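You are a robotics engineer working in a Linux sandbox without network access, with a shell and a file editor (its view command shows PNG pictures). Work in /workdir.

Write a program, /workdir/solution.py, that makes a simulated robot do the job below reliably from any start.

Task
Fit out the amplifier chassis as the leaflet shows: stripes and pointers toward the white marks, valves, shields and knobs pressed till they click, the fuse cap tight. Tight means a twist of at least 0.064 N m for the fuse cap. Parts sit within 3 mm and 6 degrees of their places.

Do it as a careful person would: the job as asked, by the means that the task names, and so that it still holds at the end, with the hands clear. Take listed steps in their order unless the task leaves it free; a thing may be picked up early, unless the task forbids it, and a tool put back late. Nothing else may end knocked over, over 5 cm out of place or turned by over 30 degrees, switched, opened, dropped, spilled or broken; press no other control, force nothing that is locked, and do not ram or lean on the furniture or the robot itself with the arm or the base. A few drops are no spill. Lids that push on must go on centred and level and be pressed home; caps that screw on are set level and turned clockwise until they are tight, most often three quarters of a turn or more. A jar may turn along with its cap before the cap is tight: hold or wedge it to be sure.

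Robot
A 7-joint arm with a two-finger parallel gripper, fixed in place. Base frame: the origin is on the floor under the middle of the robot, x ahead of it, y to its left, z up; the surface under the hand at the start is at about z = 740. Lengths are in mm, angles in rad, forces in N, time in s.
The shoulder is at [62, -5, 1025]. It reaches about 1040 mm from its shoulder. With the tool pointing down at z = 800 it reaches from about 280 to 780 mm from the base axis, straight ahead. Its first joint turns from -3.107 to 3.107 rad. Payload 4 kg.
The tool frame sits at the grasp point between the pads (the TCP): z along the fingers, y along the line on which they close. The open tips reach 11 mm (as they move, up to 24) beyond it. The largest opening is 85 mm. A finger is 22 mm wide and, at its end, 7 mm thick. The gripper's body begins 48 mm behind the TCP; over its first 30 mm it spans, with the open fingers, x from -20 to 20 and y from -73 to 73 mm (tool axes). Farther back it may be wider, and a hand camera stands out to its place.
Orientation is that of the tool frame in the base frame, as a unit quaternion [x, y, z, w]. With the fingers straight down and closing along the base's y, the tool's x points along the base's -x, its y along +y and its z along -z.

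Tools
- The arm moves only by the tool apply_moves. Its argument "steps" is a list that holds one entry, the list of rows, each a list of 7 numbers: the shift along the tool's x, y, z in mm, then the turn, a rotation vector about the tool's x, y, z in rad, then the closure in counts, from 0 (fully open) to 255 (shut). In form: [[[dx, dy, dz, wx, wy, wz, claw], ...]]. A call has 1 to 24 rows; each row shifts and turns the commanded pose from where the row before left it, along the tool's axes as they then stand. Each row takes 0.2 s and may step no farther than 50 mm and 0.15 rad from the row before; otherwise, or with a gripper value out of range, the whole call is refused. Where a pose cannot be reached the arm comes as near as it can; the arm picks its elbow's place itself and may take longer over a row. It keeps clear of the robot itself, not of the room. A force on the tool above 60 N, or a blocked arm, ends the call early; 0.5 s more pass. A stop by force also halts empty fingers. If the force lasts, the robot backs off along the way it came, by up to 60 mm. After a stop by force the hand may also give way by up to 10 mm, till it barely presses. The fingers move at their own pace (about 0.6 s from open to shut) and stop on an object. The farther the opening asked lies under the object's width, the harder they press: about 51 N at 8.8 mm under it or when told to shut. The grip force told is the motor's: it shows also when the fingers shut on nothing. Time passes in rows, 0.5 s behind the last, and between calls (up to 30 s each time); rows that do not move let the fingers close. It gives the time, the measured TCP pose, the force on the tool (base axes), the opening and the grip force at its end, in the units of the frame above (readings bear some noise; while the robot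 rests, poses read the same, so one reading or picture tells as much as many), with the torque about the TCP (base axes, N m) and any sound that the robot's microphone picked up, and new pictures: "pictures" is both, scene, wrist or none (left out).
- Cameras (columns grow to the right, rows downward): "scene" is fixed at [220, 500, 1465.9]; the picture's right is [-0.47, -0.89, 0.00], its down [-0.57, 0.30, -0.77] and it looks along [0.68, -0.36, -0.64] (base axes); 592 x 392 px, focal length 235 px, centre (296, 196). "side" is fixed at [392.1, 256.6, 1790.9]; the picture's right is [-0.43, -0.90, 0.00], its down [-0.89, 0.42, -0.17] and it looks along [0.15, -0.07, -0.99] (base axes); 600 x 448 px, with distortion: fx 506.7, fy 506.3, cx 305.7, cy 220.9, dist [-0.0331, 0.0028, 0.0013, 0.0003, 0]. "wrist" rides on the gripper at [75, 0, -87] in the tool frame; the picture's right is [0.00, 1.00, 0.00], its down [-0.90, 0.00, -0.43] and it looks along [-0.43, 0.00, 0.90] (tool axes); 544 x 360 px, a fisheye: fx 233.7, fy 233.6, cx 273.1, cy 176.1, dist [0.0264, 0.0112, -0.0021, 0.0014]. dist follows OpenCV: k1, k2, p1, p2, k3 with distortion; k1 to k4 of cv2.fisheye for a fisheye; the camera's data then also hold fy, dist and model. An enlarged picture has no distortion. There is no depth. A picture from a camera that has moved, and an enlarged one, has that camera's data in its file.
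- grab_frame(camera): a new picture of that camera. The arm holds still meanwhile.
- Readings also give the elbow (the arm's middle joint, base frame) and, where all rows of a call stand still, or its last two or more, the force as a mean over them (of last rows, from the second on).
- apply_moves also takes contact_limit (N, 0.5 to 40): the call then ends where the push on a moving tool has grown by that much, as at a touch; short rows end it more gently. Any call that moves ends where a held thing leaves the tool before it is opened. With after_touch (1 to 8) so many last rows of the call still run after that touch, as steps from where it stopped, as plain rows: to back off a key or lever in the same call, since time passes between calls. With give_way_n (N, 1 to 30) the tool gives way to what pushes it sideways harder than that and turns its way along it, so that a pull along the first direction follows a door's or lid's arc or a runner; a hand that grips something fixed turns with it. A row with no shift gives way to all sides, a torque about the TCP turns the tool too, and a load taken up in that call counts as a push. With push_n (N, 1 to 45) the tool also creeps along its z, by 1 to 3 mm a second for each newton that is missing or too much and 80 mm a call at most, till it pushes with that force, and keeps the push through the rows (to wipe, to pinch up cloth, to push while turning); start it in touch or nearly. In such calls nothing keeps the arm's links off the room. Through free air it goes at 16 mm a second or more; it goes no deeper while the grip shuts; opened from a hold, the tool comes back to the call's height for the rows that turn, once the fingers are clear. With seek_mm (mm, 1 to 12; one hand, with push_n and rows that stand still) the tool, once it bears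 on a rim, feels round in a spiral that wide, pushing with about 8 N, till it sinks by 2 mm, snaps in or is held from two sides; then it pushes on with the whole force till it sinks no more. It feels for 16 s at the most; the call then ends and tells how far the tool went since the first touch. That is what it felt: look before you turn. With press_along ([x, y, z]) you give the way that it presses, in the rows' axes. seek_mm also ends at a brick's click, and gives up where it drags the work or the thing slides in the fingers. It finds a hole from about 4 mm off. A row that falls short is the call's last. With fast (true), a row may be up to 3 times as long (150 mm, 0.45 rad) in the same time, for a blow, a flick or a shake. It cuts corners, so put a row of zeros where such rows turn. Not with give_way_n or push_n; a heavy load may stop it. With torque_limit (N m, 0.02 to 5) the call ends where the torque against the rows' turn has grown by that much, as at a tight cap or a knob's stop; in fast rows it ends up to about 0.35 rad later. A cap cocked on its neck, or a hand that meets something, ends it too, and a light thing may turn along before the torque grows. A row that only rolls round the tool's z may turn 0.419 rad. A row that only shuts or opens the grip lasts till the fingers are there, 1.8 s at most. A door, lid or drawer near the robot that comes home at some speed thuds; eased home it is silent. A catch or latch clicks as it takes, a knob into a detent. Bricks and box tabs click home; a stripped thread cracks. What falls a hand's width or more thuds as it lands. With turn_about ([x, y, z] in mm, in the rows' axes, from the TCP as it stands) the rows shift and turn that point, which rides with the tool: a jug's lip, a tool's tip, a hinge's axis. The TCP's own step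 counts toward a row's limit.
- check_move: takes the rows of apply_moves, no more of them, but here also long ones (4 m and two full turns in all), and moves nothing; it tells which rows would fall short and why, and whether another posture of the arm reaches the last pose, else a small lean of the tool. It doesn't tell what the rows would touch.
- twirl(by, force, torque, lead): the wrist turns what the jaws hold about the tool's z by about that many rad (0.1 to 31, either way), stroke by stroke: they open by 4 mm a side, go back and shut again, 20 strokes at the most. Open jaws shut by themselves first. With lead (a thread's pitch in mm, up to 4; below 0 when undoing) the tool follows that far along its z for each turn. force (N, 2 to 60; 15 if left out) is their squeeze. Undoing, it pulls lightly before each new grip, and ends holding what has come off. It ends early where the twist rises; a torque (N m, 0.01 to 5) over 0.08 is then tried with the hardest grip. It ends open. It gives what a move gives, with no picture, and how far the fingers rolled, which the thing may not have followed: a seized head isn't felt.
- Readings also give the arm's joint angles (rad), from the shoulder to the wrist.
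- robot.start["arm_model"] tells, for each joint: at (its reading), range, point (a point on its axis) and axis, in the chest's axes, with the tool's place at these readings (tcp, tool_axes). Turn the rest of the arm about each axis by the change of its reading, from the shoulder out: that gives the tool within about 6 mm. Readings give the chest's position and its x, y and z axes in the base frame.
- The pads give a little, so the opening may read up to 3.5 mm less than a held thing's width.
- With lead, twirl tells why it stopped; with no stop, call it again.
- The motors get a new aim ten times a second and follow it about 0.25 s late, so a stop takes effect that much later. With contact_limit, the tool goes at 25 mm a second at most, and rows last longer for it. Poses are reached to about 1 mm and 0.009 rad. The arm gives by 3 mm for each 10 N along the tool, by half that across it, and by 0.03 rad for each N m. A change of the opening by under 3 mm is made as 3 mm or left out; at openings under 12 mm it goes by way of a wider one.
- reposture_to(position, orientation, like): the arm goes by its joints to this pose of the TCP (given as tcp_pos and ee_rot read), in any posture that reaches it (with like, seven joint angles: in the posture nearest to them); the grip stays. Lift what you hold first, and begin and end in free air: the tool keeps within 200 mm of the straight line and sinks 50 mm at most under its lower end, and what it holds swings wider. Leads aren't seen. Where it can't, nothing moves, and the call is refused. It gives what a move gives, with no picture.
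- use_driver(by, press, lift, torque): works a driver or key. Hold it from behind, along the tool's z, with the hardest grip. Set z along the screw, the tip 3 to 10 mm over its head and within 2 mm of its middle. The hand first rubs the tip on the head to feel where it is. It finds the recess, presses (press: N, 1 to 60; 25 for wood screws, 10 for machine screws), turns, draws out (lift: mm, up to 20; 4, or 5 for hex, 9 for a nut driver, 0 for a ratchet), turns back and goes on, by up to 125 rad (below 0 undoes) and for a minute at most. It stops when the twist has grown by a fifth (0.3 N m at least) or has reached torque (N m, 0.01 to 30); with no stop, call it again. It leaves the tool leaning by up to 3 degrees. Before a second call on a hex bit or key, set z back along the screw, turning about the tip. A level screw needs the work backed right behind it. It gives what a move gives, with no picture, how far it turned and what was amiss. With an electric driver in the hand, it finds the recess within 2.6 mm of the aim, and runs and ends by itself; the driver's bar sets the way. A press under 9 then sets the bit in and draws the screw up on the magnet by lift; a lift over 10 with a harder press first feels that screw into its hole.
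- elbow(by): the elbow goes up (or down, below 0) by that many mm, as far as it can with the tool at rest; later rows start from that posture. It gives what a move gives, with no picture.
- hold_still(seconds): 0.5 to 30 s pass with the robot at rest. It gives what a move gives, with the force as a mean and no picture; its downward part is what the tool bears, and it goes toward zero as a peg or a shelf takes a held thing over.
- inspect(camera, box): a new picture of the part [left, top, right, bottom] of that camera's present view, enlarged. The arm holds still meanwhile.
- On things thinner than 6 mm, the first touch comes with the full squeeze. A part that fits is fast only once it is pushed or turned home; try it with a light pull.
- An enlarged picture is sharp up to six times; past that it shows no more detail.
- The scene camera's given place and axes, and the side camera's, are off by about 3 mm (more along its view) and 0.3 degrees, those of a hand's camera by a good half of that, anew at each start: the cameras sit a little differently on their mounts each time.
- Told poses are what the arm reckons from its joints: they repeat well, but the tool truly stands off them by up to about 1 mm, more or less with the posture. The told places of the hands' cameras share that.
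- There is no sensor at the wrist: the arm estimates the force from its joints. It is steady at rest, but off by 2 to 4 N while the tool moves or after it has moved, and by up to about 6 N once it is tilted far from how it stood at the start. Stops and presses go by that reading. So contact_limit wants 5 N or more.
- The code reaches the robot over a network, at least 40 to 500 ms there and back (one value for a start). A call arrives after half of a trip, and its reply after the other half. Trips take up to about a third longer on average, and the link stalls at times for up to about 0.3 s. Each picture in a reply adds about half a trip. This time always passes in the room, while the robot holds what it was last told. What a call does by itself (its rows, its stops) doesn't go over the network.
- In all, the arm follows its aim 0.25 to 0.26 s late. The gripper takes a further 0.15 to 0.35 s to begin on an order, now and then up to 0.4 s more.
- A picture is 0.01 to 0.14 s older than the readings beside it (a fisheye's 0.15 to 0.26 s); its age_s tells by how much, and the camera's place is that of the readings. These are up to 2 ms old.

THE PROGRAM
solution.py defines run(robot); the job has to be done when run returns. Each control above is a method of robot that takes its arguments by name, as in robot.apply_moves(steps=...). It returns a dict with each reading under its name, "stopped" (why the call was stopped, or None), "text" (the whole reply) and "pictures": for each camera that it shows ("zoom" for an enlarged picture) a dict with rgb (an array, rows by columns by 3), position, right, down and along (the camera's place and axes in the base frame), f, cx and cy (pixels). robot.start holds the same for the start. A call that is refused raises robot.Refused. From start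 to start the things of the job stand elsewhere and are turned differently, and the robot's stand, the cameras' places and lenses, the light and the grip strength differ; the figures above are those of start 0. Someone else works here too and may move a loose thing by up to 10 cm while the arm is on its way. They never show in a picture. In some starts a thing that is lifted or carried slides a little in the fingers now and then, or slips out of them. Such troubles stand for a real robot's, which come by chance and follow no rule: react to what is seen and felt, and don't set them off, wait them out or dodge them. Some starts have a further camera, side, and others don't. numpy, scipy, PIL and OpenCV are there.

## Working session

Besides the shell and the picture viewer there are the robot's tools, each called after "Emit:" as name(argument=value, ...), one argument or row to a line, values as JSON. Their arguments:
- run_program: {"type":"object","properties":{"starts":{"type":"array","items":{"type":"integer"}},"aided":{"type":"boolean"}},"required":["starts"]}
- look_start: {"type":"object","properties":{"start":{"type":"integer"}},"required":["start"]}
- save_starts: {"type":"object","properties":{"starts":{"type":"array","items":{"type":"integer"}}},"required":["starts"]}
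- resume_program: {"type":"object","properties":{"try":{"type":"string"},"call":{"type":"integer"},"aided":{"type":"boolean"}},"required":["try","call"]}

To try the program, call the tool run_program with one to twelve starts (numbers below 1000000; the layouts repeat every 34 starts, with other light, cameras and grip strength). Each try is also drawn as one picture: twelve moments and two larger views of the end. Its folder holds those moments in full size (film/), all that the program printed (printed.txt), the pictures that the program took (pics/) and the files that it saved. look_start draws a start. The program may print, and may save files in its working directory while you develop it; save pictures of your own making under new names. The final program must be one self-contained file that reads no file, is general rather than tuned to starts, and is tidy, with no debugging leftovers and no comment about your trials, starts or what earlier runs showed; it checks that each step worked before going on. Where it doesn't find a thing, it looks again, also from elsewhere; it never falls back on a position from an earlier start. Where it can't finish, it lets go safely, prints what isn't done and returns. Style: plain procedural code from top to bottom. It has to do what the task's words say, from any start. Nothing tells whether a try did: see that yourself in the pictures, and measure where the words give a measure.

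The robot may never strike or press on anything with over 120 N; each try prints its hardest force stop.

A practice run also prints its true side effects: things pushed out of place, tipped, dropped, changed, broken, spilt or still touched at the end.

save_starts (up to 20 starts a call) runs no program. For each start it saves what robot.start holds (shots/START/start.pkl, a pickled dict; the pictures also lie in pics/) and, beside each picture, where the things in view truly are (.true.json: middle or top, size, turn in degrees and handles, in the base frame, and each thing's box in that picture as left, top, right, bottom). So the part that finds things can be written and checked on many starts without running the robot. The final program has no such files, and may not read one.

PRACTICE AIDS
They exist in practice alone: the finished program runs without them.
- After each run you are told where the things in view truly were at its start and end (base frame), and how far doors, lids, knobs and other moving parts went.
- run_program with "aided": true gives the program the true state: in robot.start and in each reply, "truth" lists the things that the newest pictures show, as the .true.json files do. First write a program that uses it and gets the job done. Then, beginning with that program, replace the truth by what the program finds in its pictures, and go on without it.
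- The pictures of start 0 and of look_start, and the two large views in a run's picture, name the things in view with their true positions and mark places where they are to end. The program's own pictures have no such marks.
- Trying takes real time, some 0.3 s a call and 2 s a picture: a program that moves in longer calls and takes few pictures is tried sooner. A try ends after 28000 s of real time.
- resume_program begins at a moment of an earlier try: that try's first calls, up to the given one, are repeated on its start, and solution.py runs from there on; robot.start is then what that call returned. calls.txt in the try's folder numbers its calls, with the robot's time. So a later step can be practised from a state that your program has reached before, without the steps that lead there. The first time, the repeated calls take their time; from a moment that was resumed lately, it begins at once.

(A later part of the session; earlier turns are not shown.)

```bash
cd /workdir; cat src/i_work.py
```

```text
# ---------------------------------------------------------------- handling the parts

def widest_opening(tool, width, solids):
    """How far the fingers can open around a part of that width."""
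    openings = np.minimum(width + np.array([12, 9, 7, 5]), 85)
    return next((opening for opening in openings if hand_room(tool[None], opening, solids)[0] > 2), openings[-1])


def approach(tool):
    """Goes from above to a tool pose, the last stretch along the fingers. Tells whether it got there, or all but."""
    for backs in ((40, 8), ()):
        if not any(move(tool @ pose(-back * Z), step=10, contact_limit=9)['stopped'] for back in backs):
            settle(tool)
        if not state['reply']['stopped']:
            break
        note('met', (inverse(tool) @ state['tool'])[:3, 3], state['reply']['ft_force'])
        send([[0, 0, -1.5, 0, 0, 0]])
        if not 3 < np.linalg.norm(state['tool'][:3, 3] - tool[:3, 3]) < 42:
            break
    return np.linalg.norm(state['tool'][:3, 3] - tool[:3, 3]) < 3


def reach_for(part, hold, width):
    """Brings the open fingers round the part, after a last look at it. Gives the part's pose in the tool's frame."""
    kind, tool = part['kind'], part['pose'] @ hold
    for looks in range(2):
        set_fingers(widest_opening(tool, width, scene_solids(part)))
        go_near(tool, 40, 0)
        seen = still_there(part, [snap(centre_of(part), LENGTH[kind] + 60)], 0.5 * LIKELY[kind])
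        if seen is not None:
            tool = shifted(tool, (carry(seen, middle_of(kind)) - centre_of(part)) * (0.8, 0.8, 0))
        if seen is not None or looks:
            break
        if still_there(part, close_views(part, 2), 0.8 * SURE[kind]) is None:
            examine(part)
            raise Trouble('the %s is no longer where it was' % kind)
    if not approach(tool):
        withdraw(40, 0)
        examine(part)
        raise Trouble('the hand met something on its way to the %s' % kind)
    if kind == 'fuse' and not stands(part):
        move(shifted(state['tool'], -3 * Z), step=1, contact_limit=6)
    return shifted(inverse(hold), (inverse(state['tool']) @ tool)[:3, 3] * (1, 0, 1))


def pick(part, grasp):
    table = grasps(part['kind'])
    hold, width = table['tool'][grasp], table['width'][grasp[1]]
    part['misses'].append((part['pose'] @ hold)[:3, :3])
    grip, opening = reach_for(part, hold, width), state['opening']
    gripped = set_fingers(0)['gripper_width']
    note('gripped', part['kind'], gripped, width)
    if not width - 3.6 < gripped < width + 3:
        set_fingers(opening)
        withdraw(40, 0)
        examine(part)
        raise Trouble('the fingers did not close on the %s as planned' % part['kind'])
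    part['misses'].clear()
    state.update({'held': part, 'grip': grip, 'hold width': width})
    withdraw(0, 40)


def measure_grip(trust):
    """Looks at how the part sits between the fingers. A slip has to suit the picture that many times better than none."""
    kind, place = state['held']['kind'], state['tool'] @ state['grip']
    views = [snap(carry(place, middle_of(kind)), LENGTH[kind] + 40)]
    cover(views, solids_of(state['chassis']))
    tool, pads = views[0]['tool'], (tip_reach(state['hold width']) - 8) * Z
    best = refine(kind, (tool @ state['grip'])[None], views, [1.5, 1, 1, 0.7, 0.5, 0.4, 0.4],
                  freedom_of((0.8, 0.4, 0.8), (0.004, 0.012, 0.004), tool[:3, :3]))
    pitch = 1.2 if kind == 'fuse' else 3
    x, z, swing = grid(np.arange(-12, 12.1, pitch), np.arange(-18, 18.1, pitch), np.arange(-88, 89, 2 + 2 * pitch) * DEG).T
    seeds = tool @ pose(pads + np.c_[x, 0 * x, z], spin(swing, Y)) @ pose(-pads) @ state['grip']
    seeds = seeds[(side_view(kind, inverse(tool) @ seeds) > 22 * DEG) | (LENGTH[kind] < 30)]
    best = np.r_[best, sift(kind, seeds, views, pitch / 2, 0.4, 60, freedom_of((2, 0.3, 2), (0.004, 0.06, 0.004), tool[:3, :3]))]
    grips, merit = inverse(tool) @ best, merit_of(kind, best, views, 0.4)
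    slides = carry(inverse(grips), pads) - carry(inverse(state['grip']), pads)
    merit *= (np.sin(side_view(kind, grips)) / 0.7) ** (kind == 'fuse')
    merit /= 1 + np.sum((slides / (14, 14, 40)) ** 2, 1)
    plain = (merit > 0.2) & ((side_view(kind, grips) > 22 * DEG) | (LENGTH[kind] < 30))
    choice = np.argmax(np.r_[trust * merit[0], (merit * plain)[1:]])
    note('grip', kind, merit[:3], choice, side_view(kind, grips[choice]) / DEG, inverse(state['grip']) @ grips[choice], best[choice], views)
    if plain[choice]:
        state['grip'] = grips[choice]
    if kind in STRIPED:
        signs, facing = stripe_signs(views[0], tool @ state['grip'])
        seen = np.max(signs * (facing > 0.5)) > 0.8
        note('stripe in hand', signs.max(), facing[np.argmax(signs)], facing[108], turn_to_stripe(signs ** 2 + 1e-9))
        if seen:
            state['grip'] = state['grip'] @ turn_to_stripe(signs ** 2)
        state['held']['marked'] = seen or (state['held']['marked'] and not choice)


def foot_height(place):
    return ((state['tool'] @ state['grip'])[:3, 3] - place[:3, 3])[2]


def let_go(place):
    """Opens the fingers, leaves the part at that place, and backs away."""
    part = state['held']
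    set_fingers(widest_opening(state['tool'], state['hold width'], scene_solids()))
    part['pose'], state['held'] = place, None
    withdraw(40, 0)


def tool_for(place, rolls_freely):
    """The tool pose that brings the held part to the place, turned as little as may be."""
    if rolls_freely:
        off = place[:3, :3].T @ (state['tool'] @ state['grip'])[:3, :3]
        place = place @ pose(axes=spin(np.arctan2(off[1, 0] - off[0, 1], off[0, 0] + off[1, 1])))
    tool = place @ inverse(state['grip'])
    if hand_room(tool[None], state['hold width'], scene_solids())[0] < -1 or joints_like(tool, joints_now())[1][0] < 0:
        raise Trouble('the %s has shifted too far in the fingers' % state['held']['kind'])
    return tool


def put_down(place):
    part = state['held']
    go_near(place @ inverse(state['grip']), 0, 30)
    measure_grip(1.4)
    tool = tool_for(place, False)
    move(shifted(tool, 8 * Z), step=10, contact_limit=9)
    move(shifted(tool, -6 * Z), step=1.5, contact_limit=7)
    check_hold()
    note('put down', foot_height(place), state['reply']['ft_force'])
    let_go(state['tool'] @ state['grip'])
    if not examine(part):
        raise Trouble('the %s did not stay where it was put' % part['kind'])


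def sight_seat(seat):
    """The seat's pose as it shows from where the hand is; None if the chassis seems to have moved."""
    chassis, part = state['chassis'], state['held']
    views = [snap(carry(chassis['pose'], [0.8 * seat['at'][0], 0.4 * seat['at'][1], 0]), 240)]
    cover(views, scene_solids(chassis)[1:] + solids_of(dict(part, pose=state['tool'] @ state['grip'])))
    fitted = refine('chassis', chassis['pose'][None], views, [2, 1.4, 1, 0.7, 0.5, 0.5], freedom_of((1.3, 1.3, 0.3), (0, 0, 0.003)))
    edges, _, shown = agreement('chassis', fitted, views, 0.7)
    note('chassis', edges, shown, (inverse(chassis['pose']) @ fitted[0])[:3, 3], fitted[0], views)
    if edges[0] > 0.15:
        return fitted[0] @ inverse(chassis['pose']) @ seat_pose(seat)
    return seat_pose(seat) if edges[0] > 0.5 * shown[0] else None


def lower_into(tool, kind):
    """Lowers the held part till it touches, in legs that each make good the error of the one before."""
    for height in sorted({ENTRY[kind] + 15, ENTRY[kind] + 8, ENTRY[kind] + 3, min(ENTRY[kind], 14) + 3}, reverse=True):
        if state['tool'][2, 3] > tool[2, 3] + height and move(shifted(tool, height * Z), step=5, contact_limit=9)['stopped']:
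            return
    note('poised', (state['tool'] @ state['grip'] - tool @ state['grip'])[:3, 3])
    move(shifted(tool, -2 * (kind != 'fuse') * Z), step=2.2, contact_limit=7)


def enter(place, kind, attempt):
    """Lowers the held part into its place and presses it home, feeling round for the way in. Tells whether it surely went in."""
    state['heard'] = ''
    tool = tool_for(place, kind not in KEYED)
    nudges = (1.3 + 0.65 * attempt) * heading((np.array([0, 3, 1, 4, 2, 5]) + attempt / 2) * 60 * DEG)
    for nudge in [np.zeros(3), *nudges][:7 if kind in STRIPED else 1]:
        if nudge.any():
            move(shifted(state['tool'], 4 * Z))
            move(shifted(tool, nudge + (ENTRY[kind] + 9) * Z))
        lower_into(shifted(tool, nudge), kind)
        note('touched', foot_height(place), (state['tool'] @ state['grip'] - place)[:2, 3])
        if attempt and kind not in STRIPED and foot_height(place) > ENTERED[kind]:
            down = (-state['tool'][2, :3]).tolist()
            send([[0] * 6], push_n=10, seek_mm=1 + 2 * attempt, press_along=down)
            note('sought', foot_height(place), state['reply']['stopped'], state['reply'].get('the tool went since the first touch'))
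            send([[0] * 6] * 4, push_n=2, press_along=down)
            move(shifted(tool, (state['tool'] @ state['grip'] - place)[:3, 3]), contact_limit=9)
        check_hold()
        sank = abs(foot_height(place)) < ENTERED[kind]
        if kind in ('fuse', 'cap'):
            return sank or press(tool[2, 3] + 2.5, -np.inf, 13, 13)
        forces = (12, 28) if kind in STRIPED else (19, 28 if kind in VALVES else 48)
        if press(tool[2, 3] - 5, tool[2, 3] + ENTERED[kind], *forces) or foot_height(place) < ENTERED[kind]:
            break
    return sank or 'snap' in state['heard']


def install(seat, place):
    """Takes the held part to its seat and leaves it there, pressed home if the grip allows."""
    part, kind, hold = state['held'], seat['kind'], inverse(seat_pose(seat)) @ place
    for attempt in range(3):
        if not attempt or place is None:
            go_near(seat_pose(seat) @ hold @ inverse(state['grip']), 0, ENTRY[kind] + 20)
        measure_grip(1.15 if attempt else 1.4)
        if kind in STRIPED and not part['marked']:
            raise Trouble('the stripe of the %s valve is out of sight' % kind)
        place = sight_seat(seat)
        if place is None:
            relocate(state['chassis'])
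            continue
        inside = enter(place, kind, attempt)
        if not inside:
            part['marked'] = False
            measure_grip(1.15 if kind not in ('fuse', 'cap') else 1.6)
            off = inverse(place) @ state['tool'] @ state['grip']
            inside = -8 < off[2, 3] < ENTERED[kind] and np.hypot(off[0, 3], off[1, 3]) < 2.8 and off[2, 2] > 0.99
        note('height', inside, state['heard'], inverse(place) @ state['tool'] @ state['grip'])
        if inside:
            let_go(place)
            part['seat'], seat['part'], seat['done'] = seat, part, 'snap' in state['heard']
            return
        withdraw(0, ENTRY[kind] + 15)
    raise Trouble('the %s would not go into its seat' % kind)


def press_from_above(seat):
    """Presses a part that sits loosely in its seat with the shut finger tips."""
    part = seat['part']
    tools, merit = (array[0] for array in tip_poses(carry(part['pose'], LENGTH[part['kind']] * Z)[None], 0.0))
    gaps = hand_room(shifted(tools, -3 * Z), 0, scene_solids(*[other['part'] for other in state['seats'] if other['at'] == seat['at']]))
    merit = np.where(gaps > 1, merit + 0.2 * gaps + best_joints(tools, scene_solids(), 30)[1], -np.inf)
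    if not np.isfinite(merit.max()):
        return
    tool = tools[np.argmax(merit)]
    set_fingers(0)
    go_near(tool, 0, 30)
    settle(shifted(tool, 6 * Z))
    state['heard'] = ''
    if move(shifted(tool, -9 * Z), step=2, contact_limit=7)['stopped']:
        seat['done'] = press(tool[2, 3] - 10, np.inf, 48, 48)
    withdraw(0, 30)


def screw_upright(part, hold):
    """Screws the cap down with the wrist. Tells whether it came tight; a cap that binds early is undone again."""
    reach_for(part, hold, 18.3)
    rolled = 0.0
    for _ in range(3):
        reply = take_in(state['robot'].twirl(by=14, force=20, torque=0.1, lead=1.5))
        rolled += reply.get('fingers rolled', 0)
        note('twirl', reply.get('fingers rolled'), reply['stopped'], reply.get('heard'))
        if reply['stopped']:
            break
    if rolled < 4:
        take_in(state['robot'].twirl(by=-rolled - 1, force=20, lead=-1.5))
    return 'twist' in str(reply['stopped']) and rolled >= 4


def screw_aslant(part, hold, stroke):
    """Screws the cap down by swinging the leaning hand round it, stroke by stroke. Tells whether it came tight."""
    axis = carry(reach_for(part, hold, 18.3), middle_of('cap'))
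    start, rolled, stalls, rows = state['tool'], 0.0, 0, int(np.ceil(stroke / 0.07))
    row = -stroke / rows * np.r_[1.5 / (2 * np.pi) * start[2, :3], start[2, :3]]
    while rolled < 22 and stalls < 2:
        set_fingers(14)
        note('closed', state['reply']['gripper_width'], state['reply']['grasp_force'], state['reply']['ft_force'], state['reply']['ft_torque'])
        stopped = send([row] * rows, turn_about=axis.tolist(), torque_limit=0.1)['stopped']
        gained = Rotation.from_matrix(start[:3, :3].T @ state['tool'][:3, :3]).magnitude()
        note('stroke', gained, rolled, stopped, state['reply']['ft_force'], state['reply']['ft_torque'])
        rolled, stalls = rolled + gained, (stalls + 1) * bool(stopped and gained < 0.25)
        set_fingers(30)
        move(shifted(start, -min(1.5 * rolled / (2 * np.pi), 3) * Z))
        settle(shifted(start, -min(1.5 * rolled / (2 * np.pi), 3) * Z))
    return stalls == 2 and rolled >= 4


def tighten(seat):
    """Screws the cap down till it is tight, with the hand upright if the arm reaches that far."""
    part, table = seat['part'], grasps('cap')
    merit = grasp_merit('cap', shifted(part['pose'], -4 * Z), scene_solids(part), 30, table['hold'] == 0) + table['worth']
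    merit -= 0.1 * np.linalg.norm(table['tool'][..., :2, 3], axis=-1)
    for steps in (0, 6, 5, 4, 3, 2):
        least = np.min([np.roll(merit, k, 0) for k in range(steps + 1)], 0)
        least[(table['tool'][..., 2, 2] < -0.999) == bool(steps)] = -np.inf
        if np.isfinite(least.max()):
            hold = table['tool'][np.unravel_index(np.argmax(least), least.shape)]
            note('tighten', steps, least.max(), hold)
            seat['done'] = screw_aslant(part, hold, steps * 15 * DEG) if steps else screw_upright(part, hold)
            set_fingers(30)
            return withdraw(0, 40)
    raise Trouble('the cap is out of reach')


def sits_in(seat):
    """Whether a close look shows the seat's part in it, turned the right way."""
    part, kind = seat['part'], seat['kind']
    if not examine(part, 0.6):
        return False
    off = inverse(seat_pose(seat)) @ part['pose']
    aside = np.linalg.norm(carry(off, (kind == 'fuse') * LENGTH[kind] * Z)[:2])
    note('sits', off)
    turned_right = kind not in KEYED or (abs(off[1, 0]) < 4 * DEG and off[0, 0] > 0 and (part['marked'] or kind not in STRIPED))
    return aside < 3.5 and off[2, 3] < ENTERED[kind] + 1 and stands(part) and turned_right


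def finish(seat):
    """Completes a part that has been left in its seat."""
    part = state['busy with'] = seat['part']
    if not sits_in(seat):
        part['seat'] = seat['part'] = None
        raise Trouble('the %s does not sit right' % part['kind'])
    if part['kind'] == 'fuse':
        seat['done'] = True
    elif part['kind'] == 'cap':
        tighten(seat)
    else:
        press_from_above(seat)
    if not seat['done']:
        part['seat'] = seat['part'] = None
        raise Trouble('the %s did not go home' % part['kind'])


def push_out(part):
    plan = plan_push(part)
    if plan is None:
        lose(part, centre_of(part))
        raise Trouble('the hand cannot get at the %s' % part['kind'])
    tool, shift = plan
    note('push', shift, tool)
    set_fingers(0)
    go_near(tool, 40, 0)
    if approach(tool):
        move(shifted(tool, shift), step=5, contact_limit=14)
        note('pushed', state['reply']['stopped'], state['tool'][:3, 3] - tool[:3, 3])
        move(shifted(state['tool'], -3 * unit(shift)))
    centre = centre_of(part) + 0.8 * (state['tool'][:3, 3] - tool[:3, 3]) * (1, 1, 0)
    withdraw(40, 0)
    lose(part, centre)
    part['misses'].clear()


def advance(seats):
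    """Does the next thing that brings a part nearer to one of these open seats."""
    for seat in seats:
        if seat['part'] is not None:
            return finish(seat)
    kinds = [seat['kind'] for seat in seats]
    for part in state['parts']:
        if ONLY and part['kind'] not in ONLY: continue
        while part['pose'] is None and (part['hunts'] < 2 or part['kind'] in kinds) and hunt(part):
            pass
    parts = sorted((part for part in located() if part['seat'] is None and part['kind'] in kinds),
                   key=lambda part: (part['moves'], stands(part)))
    if not parts:
        return False
    for direct in (True, False):
        for part in parts:
            plan = plan_move(part, seats, direct)
            if plan is not None and (not direct or plan[0] > -1 - part['moves'] or part['kind'] == 'fuse'):
                return carry_out(part, *plan)
    part = min(parts, key=lambda part: part['mishaps'])
    points = carry(part['pose'], skin(part['kind']))
    for other in located():
        if other is not part and other['seat'] is None and not stands(other) and min(distance(points, s).min() for s in solids_of(other)) < 20:
            plan = plan_move(other, [], False)
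            if plan is not None:
                return carry_out(other, *plan)
    state['busy with'] = part
    push_out(part)
    part['mishaps'] += 0.5


def carry_out(part, merit, grasp, place, seat):
    note('plan', part['kind'], merit, grasp, grasps(part['kind'])['tool'][grasp], seat and seat['at'])
    state['busy with'] = part
    part['moves'] += 1
    pick(part, grasp)
    if seat is None:
        put_down(place)
    else:
        install(seat, place)


def free_the_hand():
    """Lays down whatever the hand holds, as gently as it can, and raises the hand."""
    part = state['held']
    if part is not None:
        for spot in free_spots(state['tool'][:3, 3], 3):
            options = pose(spot, ROLLS[:, None] @ spin(np.arange(-90, 91, 15) * DEG, X) @ state['tool'][:3, :3]).reshape(-1, 4, 4)
            options = shifted(options, -(carry(options @ state['grip'], skin(part['kind']))[..., 2].min(1) - spot[2])[:, None] * Z)
            tilt = abs((options @ state['grip'])[:, 2, 2])
            merit = best_joints(options, scene_solids(), 40, joints_now())[1] - 6 * np.minimum(tilt, np.sqrt(np.maximum(1 - tilt ** 2, 0)))
            merit[hand_room(options, min(state['hold width'] + 8, 85), scene_solids()) < 1] = -np.inf
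            if np.isfinite(merit.max()):
                try:
                    go_near(options[np.argmax(merit)], 0, 30)
                    break
                except Trouble:
                    pass
    if state['held'] is not None:
        move(shifted(state['tool'], -250 * Z), step=5, contact_limit=7)
        let_go(state['tool'] @ state['grip'])
        examine(part)
    withdraw(0, 0)


def begin(robot):
    seats = [dict(kind=kind, at=at, part=None, done=False) for kind, places in (
        ('rectifier', BIG_SOCKETS[2:]), ('power', BIG_SOCKETS[:2]), ('preamp', SMALL_SOCKETS), ('shield', SMALL_SOCKETS),
        ('fuse', [HOLDER]), ('cap', [HOLDER]), ('knob', SHAFTS)) for at in places]
    parts = [dict(kind=seat['kind'], pose=None, seat=None, mishaps=0, moves=0, misses=[]) for seat in seats]
    fixtures = {name: dict(kind=name, pose=None) for name in FIXTURES}
    state.clear()
    state.update(fixtures, robot=robot, seats=seats, parts=parts, things=list(fixtures.values()) + parts, cloths=[], held=None,
                 opening=85, heard='', table=TABLE, headroom=290, lens=robot.start['pictures']['wrist'], eye_fix=np.eye(4),
                 hand_fix=np.zeros(3), aspects={}, grasps={}, dice=np.random.default_rng(0))
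    state['hold width'], state['busy with'] = 0, parts[0]
    take_in(robot.start)
    state['shoulder'] = np.array(robot.start['chest position']) + robot.start['arm_model']['point'][0][0] * X
    state['eye'] = inverse(state['tool']) @ camera_pose(state['lens'])


def work():
    for kinds in (('rectifier', 'power'), ('preamp',), ('shield',), ('fuse',), ('cap',), ('knob',)):
        if ONLY and kinds[0] not in ONLY: continue
        for _ in range(30):
            seats = [seat for seat in state['seats'] if seat['kind'] in kinds and not seat['done']
                     and all(other['done'] for other in state['seats'] if other['at'] == seat['at'] and other['kind'] == UNDER.get(seat['kind']))]
            checkpoint()
            try:
                if not seats or advance(seats) is False:
                    break
            except (Trouble, state['robot'].Refused) as trouble:
                print('Trying again: %s.' % trouble)
                state['busy with']['mishaps'] += 1
                free_the_hand()


UNDER = {'shield': 'preamp', 'cap': 'fuse'}


def run(robot):
    begin(robot)
    try:
        if not restore():
            survey()
        work()
    except (Trouble, robot.Refused) as trouble:
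        print('Stopping: %s.' % trouble)
    free_the_hand()
    for seat in state['seats']:
        if not seat['done']:
            print('Not done: the %s at %s on the chassis.' % (seat['kind'], seat['at']))
```

```bash
cd /workdir; cat off.py ed.py dev.py x2.py; cat src/a_head.py src/c_arm.py src/d_moves.py
```

```text
# offline access to the program's functions
import glob,pickle,time,sys
for f in sorted(glob.glob('/workdir/src/*.py')): exec(compile(open(f).read(),f,'exec'))
from ds import load,sheet
np.set_printoptions(precision=2,suppress=True,linewidth=170)
state.update(hand_fix=np.zeros(3),aspects={},grasps={},grey=np.array([.08,-.2,4.7]),eye_fix=np.eye(4),table=740.,things=[],held=None,shoulder=np.array([62,-5,1025.]))
def overlay(view,items,box=None,gain=True):
    im=view['rgb']; im=np.ascontiguousarray((255*np.clip(im/np.percentile(im,99.5),0,1)**.8).astype(np.uint8))
    for kind,T in items:
        local,a=aspect_in(view,kind,T[None]); e=aspects(kind)[0][a[0]]
        px,sh=in_view(view,carry(local[0],e[:,:3]))
        for p,s in zip(px,sh):
            if abs(p).max()<5000: cv2.circle(im,tuple(int(round(v*8)) for v in p),10,(0,255,255) if s else (255,0,255),-1,cv2.LINE_AA,3)
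    return im
def views_of(L,pred):
    state['eye']=L['eye']
    return [make_view(p,w) for t,p,w in L['shots'] if t and pred(t)]
def truth_things(L):
    th={}
    for (k,c),t in L['truth'].items():
        c=np.array(c); R=spin(t['yaw']*DEG)
        if k=='chassis': th[k]=dict(kind=k,pose=pose([c[0],c[1],786],R))
        elif k in('rack','board'): th[k]=dict(kind=k,pose=pose([c[0],c[1],740],R))
        elif k=='leaflet': th[k]=dict(kind=k,pose=pose(np.array([c[0],c[1],740])-96*R[:,1],R))
    return th
import json
def start_views(s,cams=('scene',)):
    S=pickle.load(open('/workdir/shots/%d/start.pkl'%s,'rb')); V=[]
    for c in cams:
        p=S['pictures'][c]; rgb=p['rgb']
        if c=='side':
            K=np.array([[p['f'],0,p['cx']],[0,p['fy'],p['cy']],[0,0,1]]); rgb=cv2.undistort(rgb,K,np.array(p['dist']))
        V.append(dict(camera=camera_pose(p),f=p['f'],centre=np.array([p['cx'],p['cy']]),rgb=rgb.astype(np.float32),tool=pose([0,0,-999]),width=85))
    T={}
    for f in glob.glob('/workdir/shots/%d/pics/*.true.json'%s):
        d=json.load(open(f)); d=d if isinstance(d,list) else d.get('things',d)
        for t in d:
            if t['name'] in KINDS: T[(KINDS[t['name']],tuple(t['centre']))]=t
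    return V,dict(truth=T)
KINDS={'amplifier chassis':'chassis','power valve':'power','rectifier valve':'rectifier','preamp valve':'preamp','valve shield':'shield','pointer knob':'knob','fuse cap':'cap','cartridge fuse':'fuse','shield board':'board','valve rack':'rack','amplifier leaflet':'leaflet'}
from PIL import Image
def note(*a): pass
ONLY=None
state['eye']=pose([75,0,-87],np.array([[0,1,0],[-.9,0,-.43],[-.43,0,.9]]).T/np.array([1,.9974,.9974]))
def resume(d,c):
    state.update(pickle.load(open(glob.glob('/workdir/runs/%s/cp%03d.pkl'%(d,c))[0],'rb'))); [p.setdefault('misses',[]) for p in state['parts']]
def run_views(d,lo=0,hi=99):
    V=[]; w=json.load(open(d+'/pics/000_wrist.json'))
    state['eye']=pose([75,0,-87],np.array([[0,1,0],[-.9,0,-.43],[-.43,0,.9]]).T/np.array([1,.9974,.9974]))
    for f in sorted(glob.glob(d+'/pics/*zoom.json'))[lo:hi]:
        p=json.load(open(f)); p['rgb']=np.array(Image.open(f[:-4]+'png').convert('RGB')); V.append(make_view(p,85))
    return V
def noted(d,n):
    r=pickle.load(open(glob.glob('/workdir/runs/%s/n%03d.pkl'%(d,n))[0],'rb')); state['grey']=r['grey']
    for v in r['views']: v['rgb']=v['rgb'].astype(np.float32); v['depth']=v['depth'].astype(np.float32)
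    return r
def call_views(d,calls,width=85):
    d=glob.glob('/workdir/runs/'+d)[0]; V=[]
    for c in calls:
        f='%s/pics/%03d_zoom.'%(d,c+1); p=json.load(open(f+'json')); p['rgb']=np.array(Image.open(f+'png').convert('RGB')); V.append(make_view(p,width))
    return V
def show(V,items,out='tmp/v.png',cols=4,size=400):
    T=[cv2.resize(overlay(v,items),(size,size),interpolation=cv2.INTER_AREA)[:,:,::-1] for v in V]
    while len(T)%cols: T.append(T[0]*0)
    cv2.imwrite(out,np.vstack([np.hstack(T[i:i+cols]) for i in range(0,len(T),cols)]))
def near_cp(d,c):
    cs=[int(f.split('cp')[-1][:-4]) for f in glob.glob('/workdir/runs/%s/cp*.pkl'%d)]; resume(d,max([x for x in cs if x<=c] or [min(cs)]))
def sub(p,a,b,n=1):
    p='/workdir/'+p; s=open(p).read(); assert s.count(a)>=1,(p,a); open(p,'w').write(s.replace(a,b) if n==0 else s.replace(a,b,n))
def between(p,a,b,new):
    """replace from the start of a up to (not including) b"""
    p='/workdir/'+p; s=open(p).read(); i=s.index(a); j=s.index(b,i+1) if b else len(s); open(p,'w').write(s[:i]+new+s[j:])
def fn(p,name,new):
    """replace a whole top-level function"""
    import re
    p='/workdir/'+p; s=open(p).read(); i=s.index('def %s('%name); m=re.search(r'\n\n\n(?=\S)',s[i:]); j=i+m.start() if m else len(s)-1
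    open(p,'w').write(s[:i]+new.strip('\n')+s[j:] if new.strip() else s[:i]+s[j+3:])

import pickle,time,os,cProfile,pstats,resource
np.set_printoptions(precision=2,suppress=True,linewidth=200)
LOG=[]; CALLS=[0]; T0=time.time(); _print=print
class DevStop(BaseException): pass
def print(*a):
    LOG.append(' '.join(map(str,a)))
    with open('log.txt','a') as f: f.write(LOG[-1]+'\n')
    if not LOG[-1].startswith(('#','Trying','Not done')): _print(*a)
def fmt(a):
    if isinstance(a,np.ndarray) and a.shape==(4,4): return '<%.1f %.1f %.1f z(%.2f %.2f %.2f) yaw%.1f>'%(*a[:3,3],*a[:3,2],np.arctan2(a[1,0],a[0,0])/DEG)
    if isinstance(a,(float,np.floating)): return '%.2f'%a
    if isinstance(a,tuple): return ','.join(map(str,a))
    return str(a)[:90]
def note(tag,*a):
    n=len(LOG)
    if a and isinstance(a[-1],list) and a[-1] and isinstance(a[-1][0],dict):
        V=a[-1]; a=a[:-1]; kind='chassis' if tag=='chassis' else a[0]; T=a[-1]; ims=[]
        for v in V:
            im=v['rgb']; im=np.ascontiguousarray((255*np.clip(im/np.percentile(im[::4,::4],99.5),0,1)**.8).astype(np.uint8))
            local,asp=aspect_in(v,kind,T[None]); px,sh=in_view(v,carry(local[0],aspects(kind)[0][asp[0]][:,:3]))
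            for p,s in zip(px,sh):
                if abs(p).max()<5000: cv2.circle(im,tuple(int(round(x*8)) for x in p),11,(0,255,255) if s else (255,0,255),-1,cv2.LINE_AA,3)
            ims.append(cv2.resize(im,(400,400),interpolation=cv2.INTER_AREA))
        cv2.imwrite('n%03d.jpg'%n,np.hstack(ims)[:,:,::-1])
        pickle.dump(dict(tag=tag,kind=kind,pose=T,grey=state['grey'],grip=state.get('grip'),views=[{k:(x.astype(np.uint8) if k=='rgb' else x.astype(np.float16) if k=='depth' else x) for k,x in v.items() if k not in('lines','tints','busy')} for v in V]),open('n%03d.pkl'%n,'wb'))
    print('#%d c%d t%.0f r%.0f/%.0f'%(n,CALLS[0],state['reply']['time_s'],time.time()-T0,time.process_time()),tag,*map(fmt,a))
def checkpoint():
    pickle.dump({k:v for k,v in state.items() if k not in('robot','aspects','grasps','reply')},open('cp%03d.pkl'%CALLS[0],'wb'))
    note('checkpoint',resource.getrusage(0).ru_maxrss//1024)
def restore():
    robot=state['robot']; t0=robot.start['time_s']
    class W:
        Refused=robot.Refused; start=robot.start
        def __getattr__(s,n):
            def f(**k):
                if state['reply']['time_s']>t0+CAP or time.time()-T0>REAL or os.path.exists('/workdir/STOP'): raise DevStop()
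                if n!='check_move': CALLS[0]+=1
                try: r=getattr(robot,n)(**k)
                except robot.Refused as e: note('REFUSED',n,str(e)[:90],joints_now(),np.array(k.get('like',[]))); raise
                if r.get('stopped') and not any(w in r['stopped'] for w in('as much as was asked','it sank','twist')): note('STOP',n,r['stopped'],np.array(r['tcp_pos']),np.array(r['ft_force']),np.array(r['joint angles']))
                if r.get('heard') and r['heard']!='snap': note('HEARD',r['heard'])
                return r
            return f
    state['robot']=W()
    if RESUME and t0>0:
        R=min(RESUME.split(','),key=lambda f:np.linalg.norm(pickle.load(open(f,'rb'))['tool']-state['tool']))
        keep=pickle.load(open(R,'rb')); keep.pop('tool'); state.update(keep); [p.setdefault('misses',[]) for p in state['parts']]; CALLS[0]=int(R.split('cp')[-1][:-4])
        return True
    return False
_run=run
def run(robot):
    P=cProfile.Profile()
    try: P.runcall(_run,robot) if PROFILE else _run(robot)
    except DevStop: print('Stopping: dev cap.')
    if PROFILE: P.dump_stats('prof.out')
    print('open:',' '.join(s['kind'] for s in state['seats'] if not s['done']),'t%.0f'%state['reply']['time_s'])
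RESUME=None; CAP=3600; REAL=5400; PROFILE=False; ONLY=None
CAP=3300; REAL=4500
"""Fits out the amplifier chassis: big valves, small valves, shields, fuse, fuse cap, knobs.

Lengths are in mm, angles in rad, forces in N. A pose is a 4x4 matrix. A part's frame has its
origin under its foot, z along its axis, and its stripe or pointer toward -y.
"""
import cv2
import numpy as np
from scipy import ndimage, optimize
from scipy.spatial.transform import Rotation

X, Y, Z = np.eye(3)
DEG = np.pi / 180
state = {}


class Trouble(Exception):
    """A step didn't go as planned."""


# ---------------------------------------------------------------- poses

def unit(v):
    v = np.asarray(v, float)
    return v / np.maximum(np.linalg.norm(v, axis=-1, keepdims=True), 1e-9)


def turn(vector):
    return Rotation.from_rotvec(np.array(vector, float)).as_matrix()


def spin(angle, axis=Z):
    return turn(np.multiply.outer(angle, axis))


def pose(position=(0, 0, 0), axes=np.eye(3)):
    position, axes = np.asarray(position, float), np.asarray(axes, float)
    T = np.zeros(np.broadcast_shapes(position.shape[:-1], axes.shape[:-2]) + (4, 4))
    T[..., :3, :3], T[..., :3, 3], T[..., 3, 3] = axes, position, 1
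    return T


def inverse(T):
    R = np.swapaxes(T[..., :3, :3], -1, -2)
    return pose(-(R @ T[..., :3, 3:])[..., 0], R)


def carry(T, points):
    """The points of a frame in the frame above it."""
    points = np.asarray(points, float)
    if points.ndim == 1:
        return T[..., :3, :3] @ points + T[..., :3, 3]
    return points @ np.swapaxes(T[..., :3, :3], -1, -2) + T[..., None, :3, 3]


def shifted(T, shift):
    return pose(T[..., :3, 3] + shift, T[..., :3, :3])


def axes_from(y, z):
    z = unit(z)
    x = unit(np.cross(y, z))
    return np.stack(np.broadcast_arrays(x, np.cross(z, x), z), -1)


def angle_between(a, b):
    return np.arccos(np.clip(np.sum(unit(a) * unit(b), -1), -1, 1))


def heading(angle):
    angle = np.asarray(angle, float)
    return np.stack([np.cos(angle), np.sin(angle), 0 * angle], -1)


def wrap(angle):
    return (angle + np.pi) % (2 * np.pi) - np.pi


def grid(*ranges):
    return np.stack(np.meshgrid(*ranges, indexing='ij'), -1).reshape(-1, len(ranges)).astype(float)


# ---------------------------------------------------------------- the arm's and the hand's shape

UPPER_ARM, FOREARM, HAND = 420.8, 314.4, 309.5
JOINT_LIMIT = np.array([3.05, 2.2, 3.05, 2.53, 3.05, 2.04, 3.05])
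JOINT_AXES = (Z, Y, -Z, Y, -Z, Y, -Z)
JOINT_STIFFNESS = np.array([2e6] * 4 + [5e5] * 3)
TOOL_AXES = np.diag([-1.0, -1.0, 1.0])


def arm_shape(joints):
    """Tool pose, elbow and wrist for joint angles."""
    joints = np.atleast_2d(joints)
    R, frames = np.eye(3), []
    for i, axis in enumerate(JOINT_AXES):
        R = R @ spin(joints[:, i], axis)
        frames.append(R)
    elbow = state['shoulder'] + UPPER_ARM * frames[2][:, :, 2]
    wrist = elbow + FOREARM * frames[4][:, :, 2]
    return pose(wrist + HAND * R[:, :, 2], R @ TOOL_AXES), elbow, wrist


def arm_joints(tools, swivel, flip):
    """Joint angles for tool poses, and how far (rad) they stay from limits and from a stretched arm."""
    w = tools[:, :3, 3] - HAND * tools[:, :3, 2] - state['shoulder']
    bend = (np.sum(w * w, 1) - UPPER_ARM ** 2 - FOREARM ** 2) / (2 * UPPER_ARM * FOREARM)
    q4 = np.arccos(np.clip(bend, -1, 1))
    q3 = swivel + 0 * q4
    ahead, aside = FOREARM * np.sin(q4) * np.cos(q3), -FOREARM * np.sin(q4) * np.sin(q3)
    spare = w[:, 0] ** 2 + w[:, 1] ** 2 - aside ** 2
    out = np.sqrt(np.maximum(spare, 1))
    q2 = np.arctan2(out, w[:, 2]) - np.arctan2(ahead, UPPER_ARM + FOREARM * np.cos(q4))
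    q1 = wrap(np.arctan2(w[:, 1], w[:, 0]) - np.arctan2(aside, out))
    R = spin(q1) @ spin(q2, Y) @ spin(-q3) @ spin(q4, Y)
    M = np.swapaxes(R, 1, 2) @ tools[:, :3, :3] @ TOOL_AXES
    q6 = flip * np.arccos(np.clip(M[:, 2, 2], -1, 1))
    q5 = -np.arctan2(flip * M[:, 1, 2], flip * M[:, 0, 2])
    q7 = -np.arctan2(flip * M[:, 2, 1], -flip * M[:, 2, 0])
    joints = np.stack([q1, q2, q3, q4, q5, q6, q7], 1)
    slack = np.minimum((JOINT_LIMIT - abs(joints)).min(1), q4 - 0.2)
    return joints, np.minimum(np.minimum(slack, abs(q6) - 0.1), (out - 120) / 300)


def give_of(joints, force):
    """How far the tool gives way, as a shift and a turn, under a force on it."""
    tools = arm_shape(joints + 1e-4 * np.eye(8, 7, -1))[0]
    axes = tools[0, :3, :3]
    slopes = np.c_[(tools - tools[0])[1:, :3, 3], Rotation.from_matrix(tools[1:, :3, :3] @ axes.T).as_rotvec()] / 1e-4
    return (slopes[:, :3] @ force / JOINT_STIFFNESS) @ slopes + np.r_[axes @ (force @ axes * (0.15, 0.15, 0.3)), 0, 0, 0]


def tip_reach(width):
    """How far the finger tips reach beyond the TCP."""
    return np.sqrt(57.5 ** 2 - (width / 2 - 5.7) ** 2) - 33


def hand_spheres(width):
    """Centres and radii of spheres that cover the hand, and which of them are the finger ends."""
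    half, tip = width / 2, tip_reach(width)
    across = np.linspace(-10.5, 10.5, 5)
    ends = [(x, half + y, tip - z, 0.5) for x in across for y, z in ((0.5, 0.5), (6.5, 0.5), (0.5, 8), (0.5, 17))]
    ends += [(x, half + 10, tip - z, 3.5) for x in (-7, 0, 7) for z in (10.5, 18, 26, 33)]
    ends += [(x, half + 3.5, tip - z, 3.5) for x in (-7.5, 7.5) for z in (4, 11, 18, 25, 33)]
    spring, pivot = np.array([13.2, -77.5]), np.array([half + 7.5, tip - 44.5])
    knuckle, swing = pivot + (18, -6.5), 0.8 * (1 - width / 85)
    driver = np.array([30.6 + 32 * np.cos(swing - 0.19), -83.5 + 32 * np.sin(swing - 0.19)])
    links = [(x, *(pivot + t * (spring - pivot)), 6) for x in (-13.5, 0, 13.5) for t in (0, 0.17, 0.34, 0.55)]
    links += [(x, *(pivot + knuckle) / 2, 6) for x in (-7.5, 7.5)]
    links += [(x, *(knuckle + t * (driver - knuckle)), 7.5) for x in (-7, 7) for t in np.linspace(0, 1, 6)]
    links += [(x, 11, -58, 10) for x in (-9, 9)] + [(0, 23, -68, 19), (0, 38, -80, 15), (52, 24, -151, 25)]
    links += [(x, 10, z, 9) for x, z in ((74, -96), (90, -103), (80, -111))]
    body = [(0, 0, z, 41) for z in (-110, -135, -165, -200, -235)]
    body += [(0, 0, -85, 27), (52, 0, -115, 13), (52, 0, -151, 25), (0, 0, -270, 50), (0, 0, -310, 58)]
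    side = np.array(ends + links)
    spheres = np.vstack([side, side * (1, -1, 1, 1), body])
    is_end = np.r_[np.tile(np.arange(len(side)) < len(ends), 2), np.zeros(len(body), bool)]
    return spheres[:, :3], spheres[:, 3], is_end


def finger_solids(width):
    half, tip = width / 2, tip_reach(width)
    return [block(-x, x, *sorted(side * (half + np.array(ys))), tip - far, tip - near) for side in (1, -1)
            for x, ys, near, far in ((11.5, (-0.3, 8), -0.5, 38), (11.5, (5, 15), 6, 45), (20, (-2, 32), 37, 70))
            ] + [block(-21, 21, -62, 62, -100, -50)]


def load_spheres(width):
    """The hand together with the part in it."""
    centres, radii, _ = hand_spheres(width)
    if state['held'] is not None:
        points = carry(state['grip'], skin(state['held']['kind']))
        centres, radii = np.vstack([centres, points]), np.r_[radii, np.zeros(len(points))]
    return centres, radii


def arm_clearance(joints, solids):
    """The least gap between the arm's links and the solids, and between the hand and the arm's own column."""
    tools, elbow, wrist = arm_shape(joints)
    t = np.linspace(0, 1, 7)[:, None, None]
    links = np.concatenate([elbow + t * (wrist - elbow), elbow + 0.6 * t * (state['shoulder'] - elbow)])
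    gaps = np.min([distance(links, solid).min(0) for solid in solids], 0) - 58
    column = drum(60, 0, state['shoulder'][2] + 70, *state['shoulder'][:2])
    return np.minimum(gaps, distance(wrist + t * (tools[:, :3, 3] - wrist), column).min(0) - 110)


def best_joints(tools, solids, rise=0.0, near=None):
    """For each tool pose the best posture that also reaches it raised by rise and drawn back, and that posture's merit.

    The merit is 0 at best and -inf where there is no such posture.
    """
    best, merit = np.zeros((len(tools), 7)), np.full(len(tools), -np.inf)
    for swivel, flip in grid((0, 0.45, -0.45, 0.9, -0.9), (1, -1)):
        joints, slack = arm_joints(tools, swivel, flip)
        for others, allowance in ((shifted(tools, rise * Z), 0), (tools @ pose(-40 * Z), 0.04)) if rise else ():
            postures, spare = arm_joints(others, swivel, flip)
            slack = np.where(abs(postures - joints).max(1) < 0.9, np.minimum(slack, spare + allowance), -1)
        score = -0.6 * abs(swivel) - 4 * np.maximum(0.3 - slack, 0)
        if near is not None:
            score = score - 0.15 * abs(joints - near).sum(1)
        better = np.flatnonzero((slack > 0.06) & (score > merit))
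        if len(better):
            better = better[arm_clearance(joints[better], solids) > 12]
            best[better], merit[better] = joints[better], score[better]
    return best, merit


# ---------------------------------------------------------------- moving

def take_in(reply):
    state['reply'] = reply
    state['heard'] += str(reply.get('heard', ''))
    state['tool'] = pose(reply['tcp_pos'], Rotation.from_quat(reply['ee_rot']).as_matrix()) @ pose(state['hand_fix'])
    return reply


def counts(width):
    return float(np.interp(-width, [-85.1, -64.0, -41.7, -21.6, 0], [0, 65, 130, 190, 255]))


def send(rows, **options):
    rows = [[float(v) for v in row] + [round(counts(state['opening']))] for row in rows]
    return take_in(state['robot'].apply_moves(steps=[rows], **options))


def move(target, step=30.0, swing=0.12, **options):
    """Goes along a straight line, in rows of the given length."""
    start = state['tool']
    way = target[:3, 3] - start[:3, 3]
    twist = Rotation.from_matrix(start[:3, :3].T @ target[:3, :3]).as_rotvec()
    n = max(1, int(np.ceil(max(np.linalg.norm(way) / step, np.linalg.norm(twist) / swing))))
    rows = [[*(start[:3, :3] @ turn(twist * i / n)).T @ way / n, *twist / n] for i in range(n)]
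    for first in range(0, n, 24):
        reply = send(rows[first:first + 24], **options)
        if reply['stopped']:
            break
    return reply


def set_fingers(width):
    state['opening'] = width
    return send([[0] * 6])


def joints_now():
    return np.array(state['reply']['joint angles'])


def joints_like(tools, joints):
    """The joint angles, and their slack, for tool poses near a posture."""
    return arm_joints(tools.reshape(-1, 4, 4), joints[2], np.sign(joints[5]))


def check_hold():
    part = state['held']
    if part is not None and state['reply']['gripper_width'] < 0.75 * state['hold width'] - 2:
        state['held'] = None
        lose(part, state['tool'][:3, 3])
        raise Trouble('the %s slipped out of the fingers' % part['kind'])


def canopy():
    """The space in which parts might stand unnoticed."""
    solids = [block(-2000, 2000, -2000, 2000, 0, state['table'] + state['headroom'])]
    if state['rack']['pose'] is not None and any(part['pose'] is None for part in state['parts'] if part['kind'] in VALVES):
        solids += [(state['rack']['pose'] @ T, half, is_round) for T, half, is_round in [block(-55, 55, -90, 90, 0, 115)]]
    return solids


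def raised_joints(joints, rise):
    """The posture with the wrist that much higher, and drawn in where the arm is too short for it."""
    tool, _, wrist = arm_shape(joints)
    reach = wrist[0] + rise * Z - state['shoulder']
    longest = max(715, np.linalg.norm(wrist[0] - state['shoulder']))
    flat = np.hypot(reach[0], reach[1])
    pull = min(0, np.sqrt(max(longest ** 2 - reach[2] ** 2, 0)) - flat)
    raised = joints.copy()
    tool = shifted(tool, rise * Z + pull * unit(reach * (1, 1, 0)))
    options = [arm_joints(tool, joints[2], flip)[0][0] for flip in (1, -1)]
    option = min(options, key=lambda q: abs(q - joints).sum())
    raised[:4] = option[:4]
    if abs(option - joints).max() < 1.2:
        raised = option
    return np.clip(raised, 0.03 - JOINT_LIMIT, JOINT_LIMIT - 0.03)


def plan_way(goal):
    """Postures that lead to the goal through free air, or None."""
    spheres, start = load_spheres(state['reply']['gripper_width']), joints_now()

    def is_free(route, solids, least):
        path = np.vstack([a + np.linspace(0, 1, int(abs(b - a).max() / 0.025) + 2)[:, None] * (b - a) for a, b in zip(route, route[1:])])
        tools = arm_shape(path)[0]
        gaps = np.minimum(clearance(tools, *spheres, solids, worst=-np.inf), arm_clearance(path, solids))
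        need = [gaps[end] - 2 + 0.25 * np.linalg.norm((tools - tools[end])[:, :2, 3], axis=1) for end in (0, -1)]
        return (gaps >= np.minimum(np.minimum(*need), least)).all()

    routes = [[start, goal]]
    for rise in (50, 110, 190, 300, 420):
        up, over = raised_joints(start, rise), raised_joints(goal, rise)
        routes += [[start, up, goal], [start, over, goal], [start, up, over, goal]]
    return next((route for route in routes if is_free(route, canopy(), 5) and is_free(route, scene_solids(), 22)), None)


def swing_to(joints, target):
    """Goes by the joints to a posture, in legs so short that the tool goes almost straight. Tells whether it got there."""
    start = joints_now()
    path = arm_shape(np.linspace(start, joints, 21))[0][:, :3, 3]
    stray = np.linalg.norm(path - np.linspace(path[0], path[-1], 21), axis=1).max()
    if stray < 130 and path[:, 2].min() > path[[0, -1], 2].min() - 30 and abs(joints - start).max() < 3:
        try:
            take_in(state['robot'].reposture_to(position=target[:3, 3].tolist(), like=joints.tolist(),
                                                orientation=Rotation.from_matrix(target[:3, :3]).as_quat().tolist()))
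            check_hold()
            return not state['reply']['stopped'] and abs(joints_now() - joints).max() < 0.5
        except state['robot'].Refused:
            if abs(joints - start).max() < 0.4:
                return False
    middle = (start + joints) / 2
    return swing_to(middle, arm_shape(middle)[0][0]) and swing_to(joints, target)


def travel(target, joints):
    """Takes the tool through free air to a pose, in the given posture. Tells whether it got there."""
    route = plan_way(joints)
    if route is None or not all(swing_to(stop, arm_shape(stop)[0][0]) for stop in route[1:-1]):
        return False
    return swing_to(joints, target) and np.linalg.norm(state['tool'][:3, 3] - target[:3, 3]) < 6


def travel_to_any(tools, merit):
    """Goes to the best of these tool poses that can be reached, well clear of everything. Tells whether there was one."""
    solids, spheres = scene_solids() + canopy(), load_spheres(state['reply']['gripper_width'])
    joints, ease = best_joints(tools, solids, 0, joints_now())
    order = np.argsort(-merit - ease)[:np.isfinite(ease).sum()]
    for some in np.array_split(order, len(order) // 300 + 1):
        for i in some[clearance(tools[some], *spheres, solids, 16.0) > 15][:30:5]:
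            if travel(tools[i], joints[i]):
                return True
    return False


def clear_above(tool, joints, least):
    """The nearest pose above the tool's at which the hand is well clear, or the highest that the arm reaches; and its posture."""
    tools = shifted(tool, np.arange(0, least + 130, 10)[:, None] * Z)
    postures, slack = joints_like(tools, joints)
    count = max(np.cumprod((slack > min(0.02, slack[0] - 0.01)) & (abs(postures - postures[0]).max(1) < 1.2)).sum(), 1)
    gaps = clearance(tools[:count], *load_spheres(state['opening'] or state['hold width']), scene_solids())
    clear = np.flatnonzero((gaps > 24) & (10 * np.arange(count) >= least))
    i = clear[0] if len(clear) else count - 1
    return tools[i], postures[i]


def go_near(tool, back, rise):
    """Goes through free air to a place that far back along the fingers from a tool pose, and at least that far above it."""
    near = tool @ pose(-back * Z)
    for _ in range(3):
        joints, ease = best_joints(tool[None], scene_solids(), 30, joints_now())
        if np.isfinite(ease[0]) and travel(*clear_above(near, joints[0], rise)):
            return
        travel_to_any(pose(state['shoulder'] + 480 * heading(joints[0, 0]) + 30 * Z, ROLLS @ spin(np.pi, X)), np.zeros(len(ROLLS)))
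    raise Trouble('no free way for the arm')


def withdraw(back, rise):
    """Backs away along the fingers, then goes up till the hand is well clear."""
    if back:
        move(state['tool'] @ pose(-back * Z), step=12)
    move(clear_above(state['tool'], joints_now(), rise)[0], step=15)
    check_hold()


def press(floor, entered, light, full):
    """Pushes straight down, harder and harder, till something clicks or the tool is at the floor; then eases off.

    The light force isn't exceeded by much above the height at which a part has entered its seat, nor the full force below it.
    """
    start, aim, force = state['tool'], np.zeros(6), 12
    for _ in range(20):
        before, borne, astray = state['tool'][2, 3], state['reply']['ft_force'][2], np.linalg.norm((state['tool'] - start)[:2, 3])
        if 'snap' in state['heard'] or before < floor or borne > (full if before < entered else light) or astray > 3.5 or force > 85:
            force = 0
        step = np.r_[0, 0, before - start[2, 3], 0, 0, 0] - give_of(joints_now(), force * Z) - aim
        aim += step
        if send([(step.reshape(2, 3) @ start[:3, :3]).ravel() / 3] * 3)['stopped'] or not force:
            break
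        note('lean', force, state['tool'][:3, 3] - start[:3, 3], state['reply']['ft_force'], state['heard'])
        force += 8 * (state['tool'][2, 3] > before - 1.5)
    return 'snap' in state['heard']


def settle(target):
    """Goes to a pose as exactly as the arm can, ready to stop at a touch."""
    for _ in range(3):
        if np.linalg.norm(state['tool'][:3, 3] - target[:3, 3]) < 0.35 or move(target, step=5, contact_limit=9)['stopped']:
            break
    check_hold()
```

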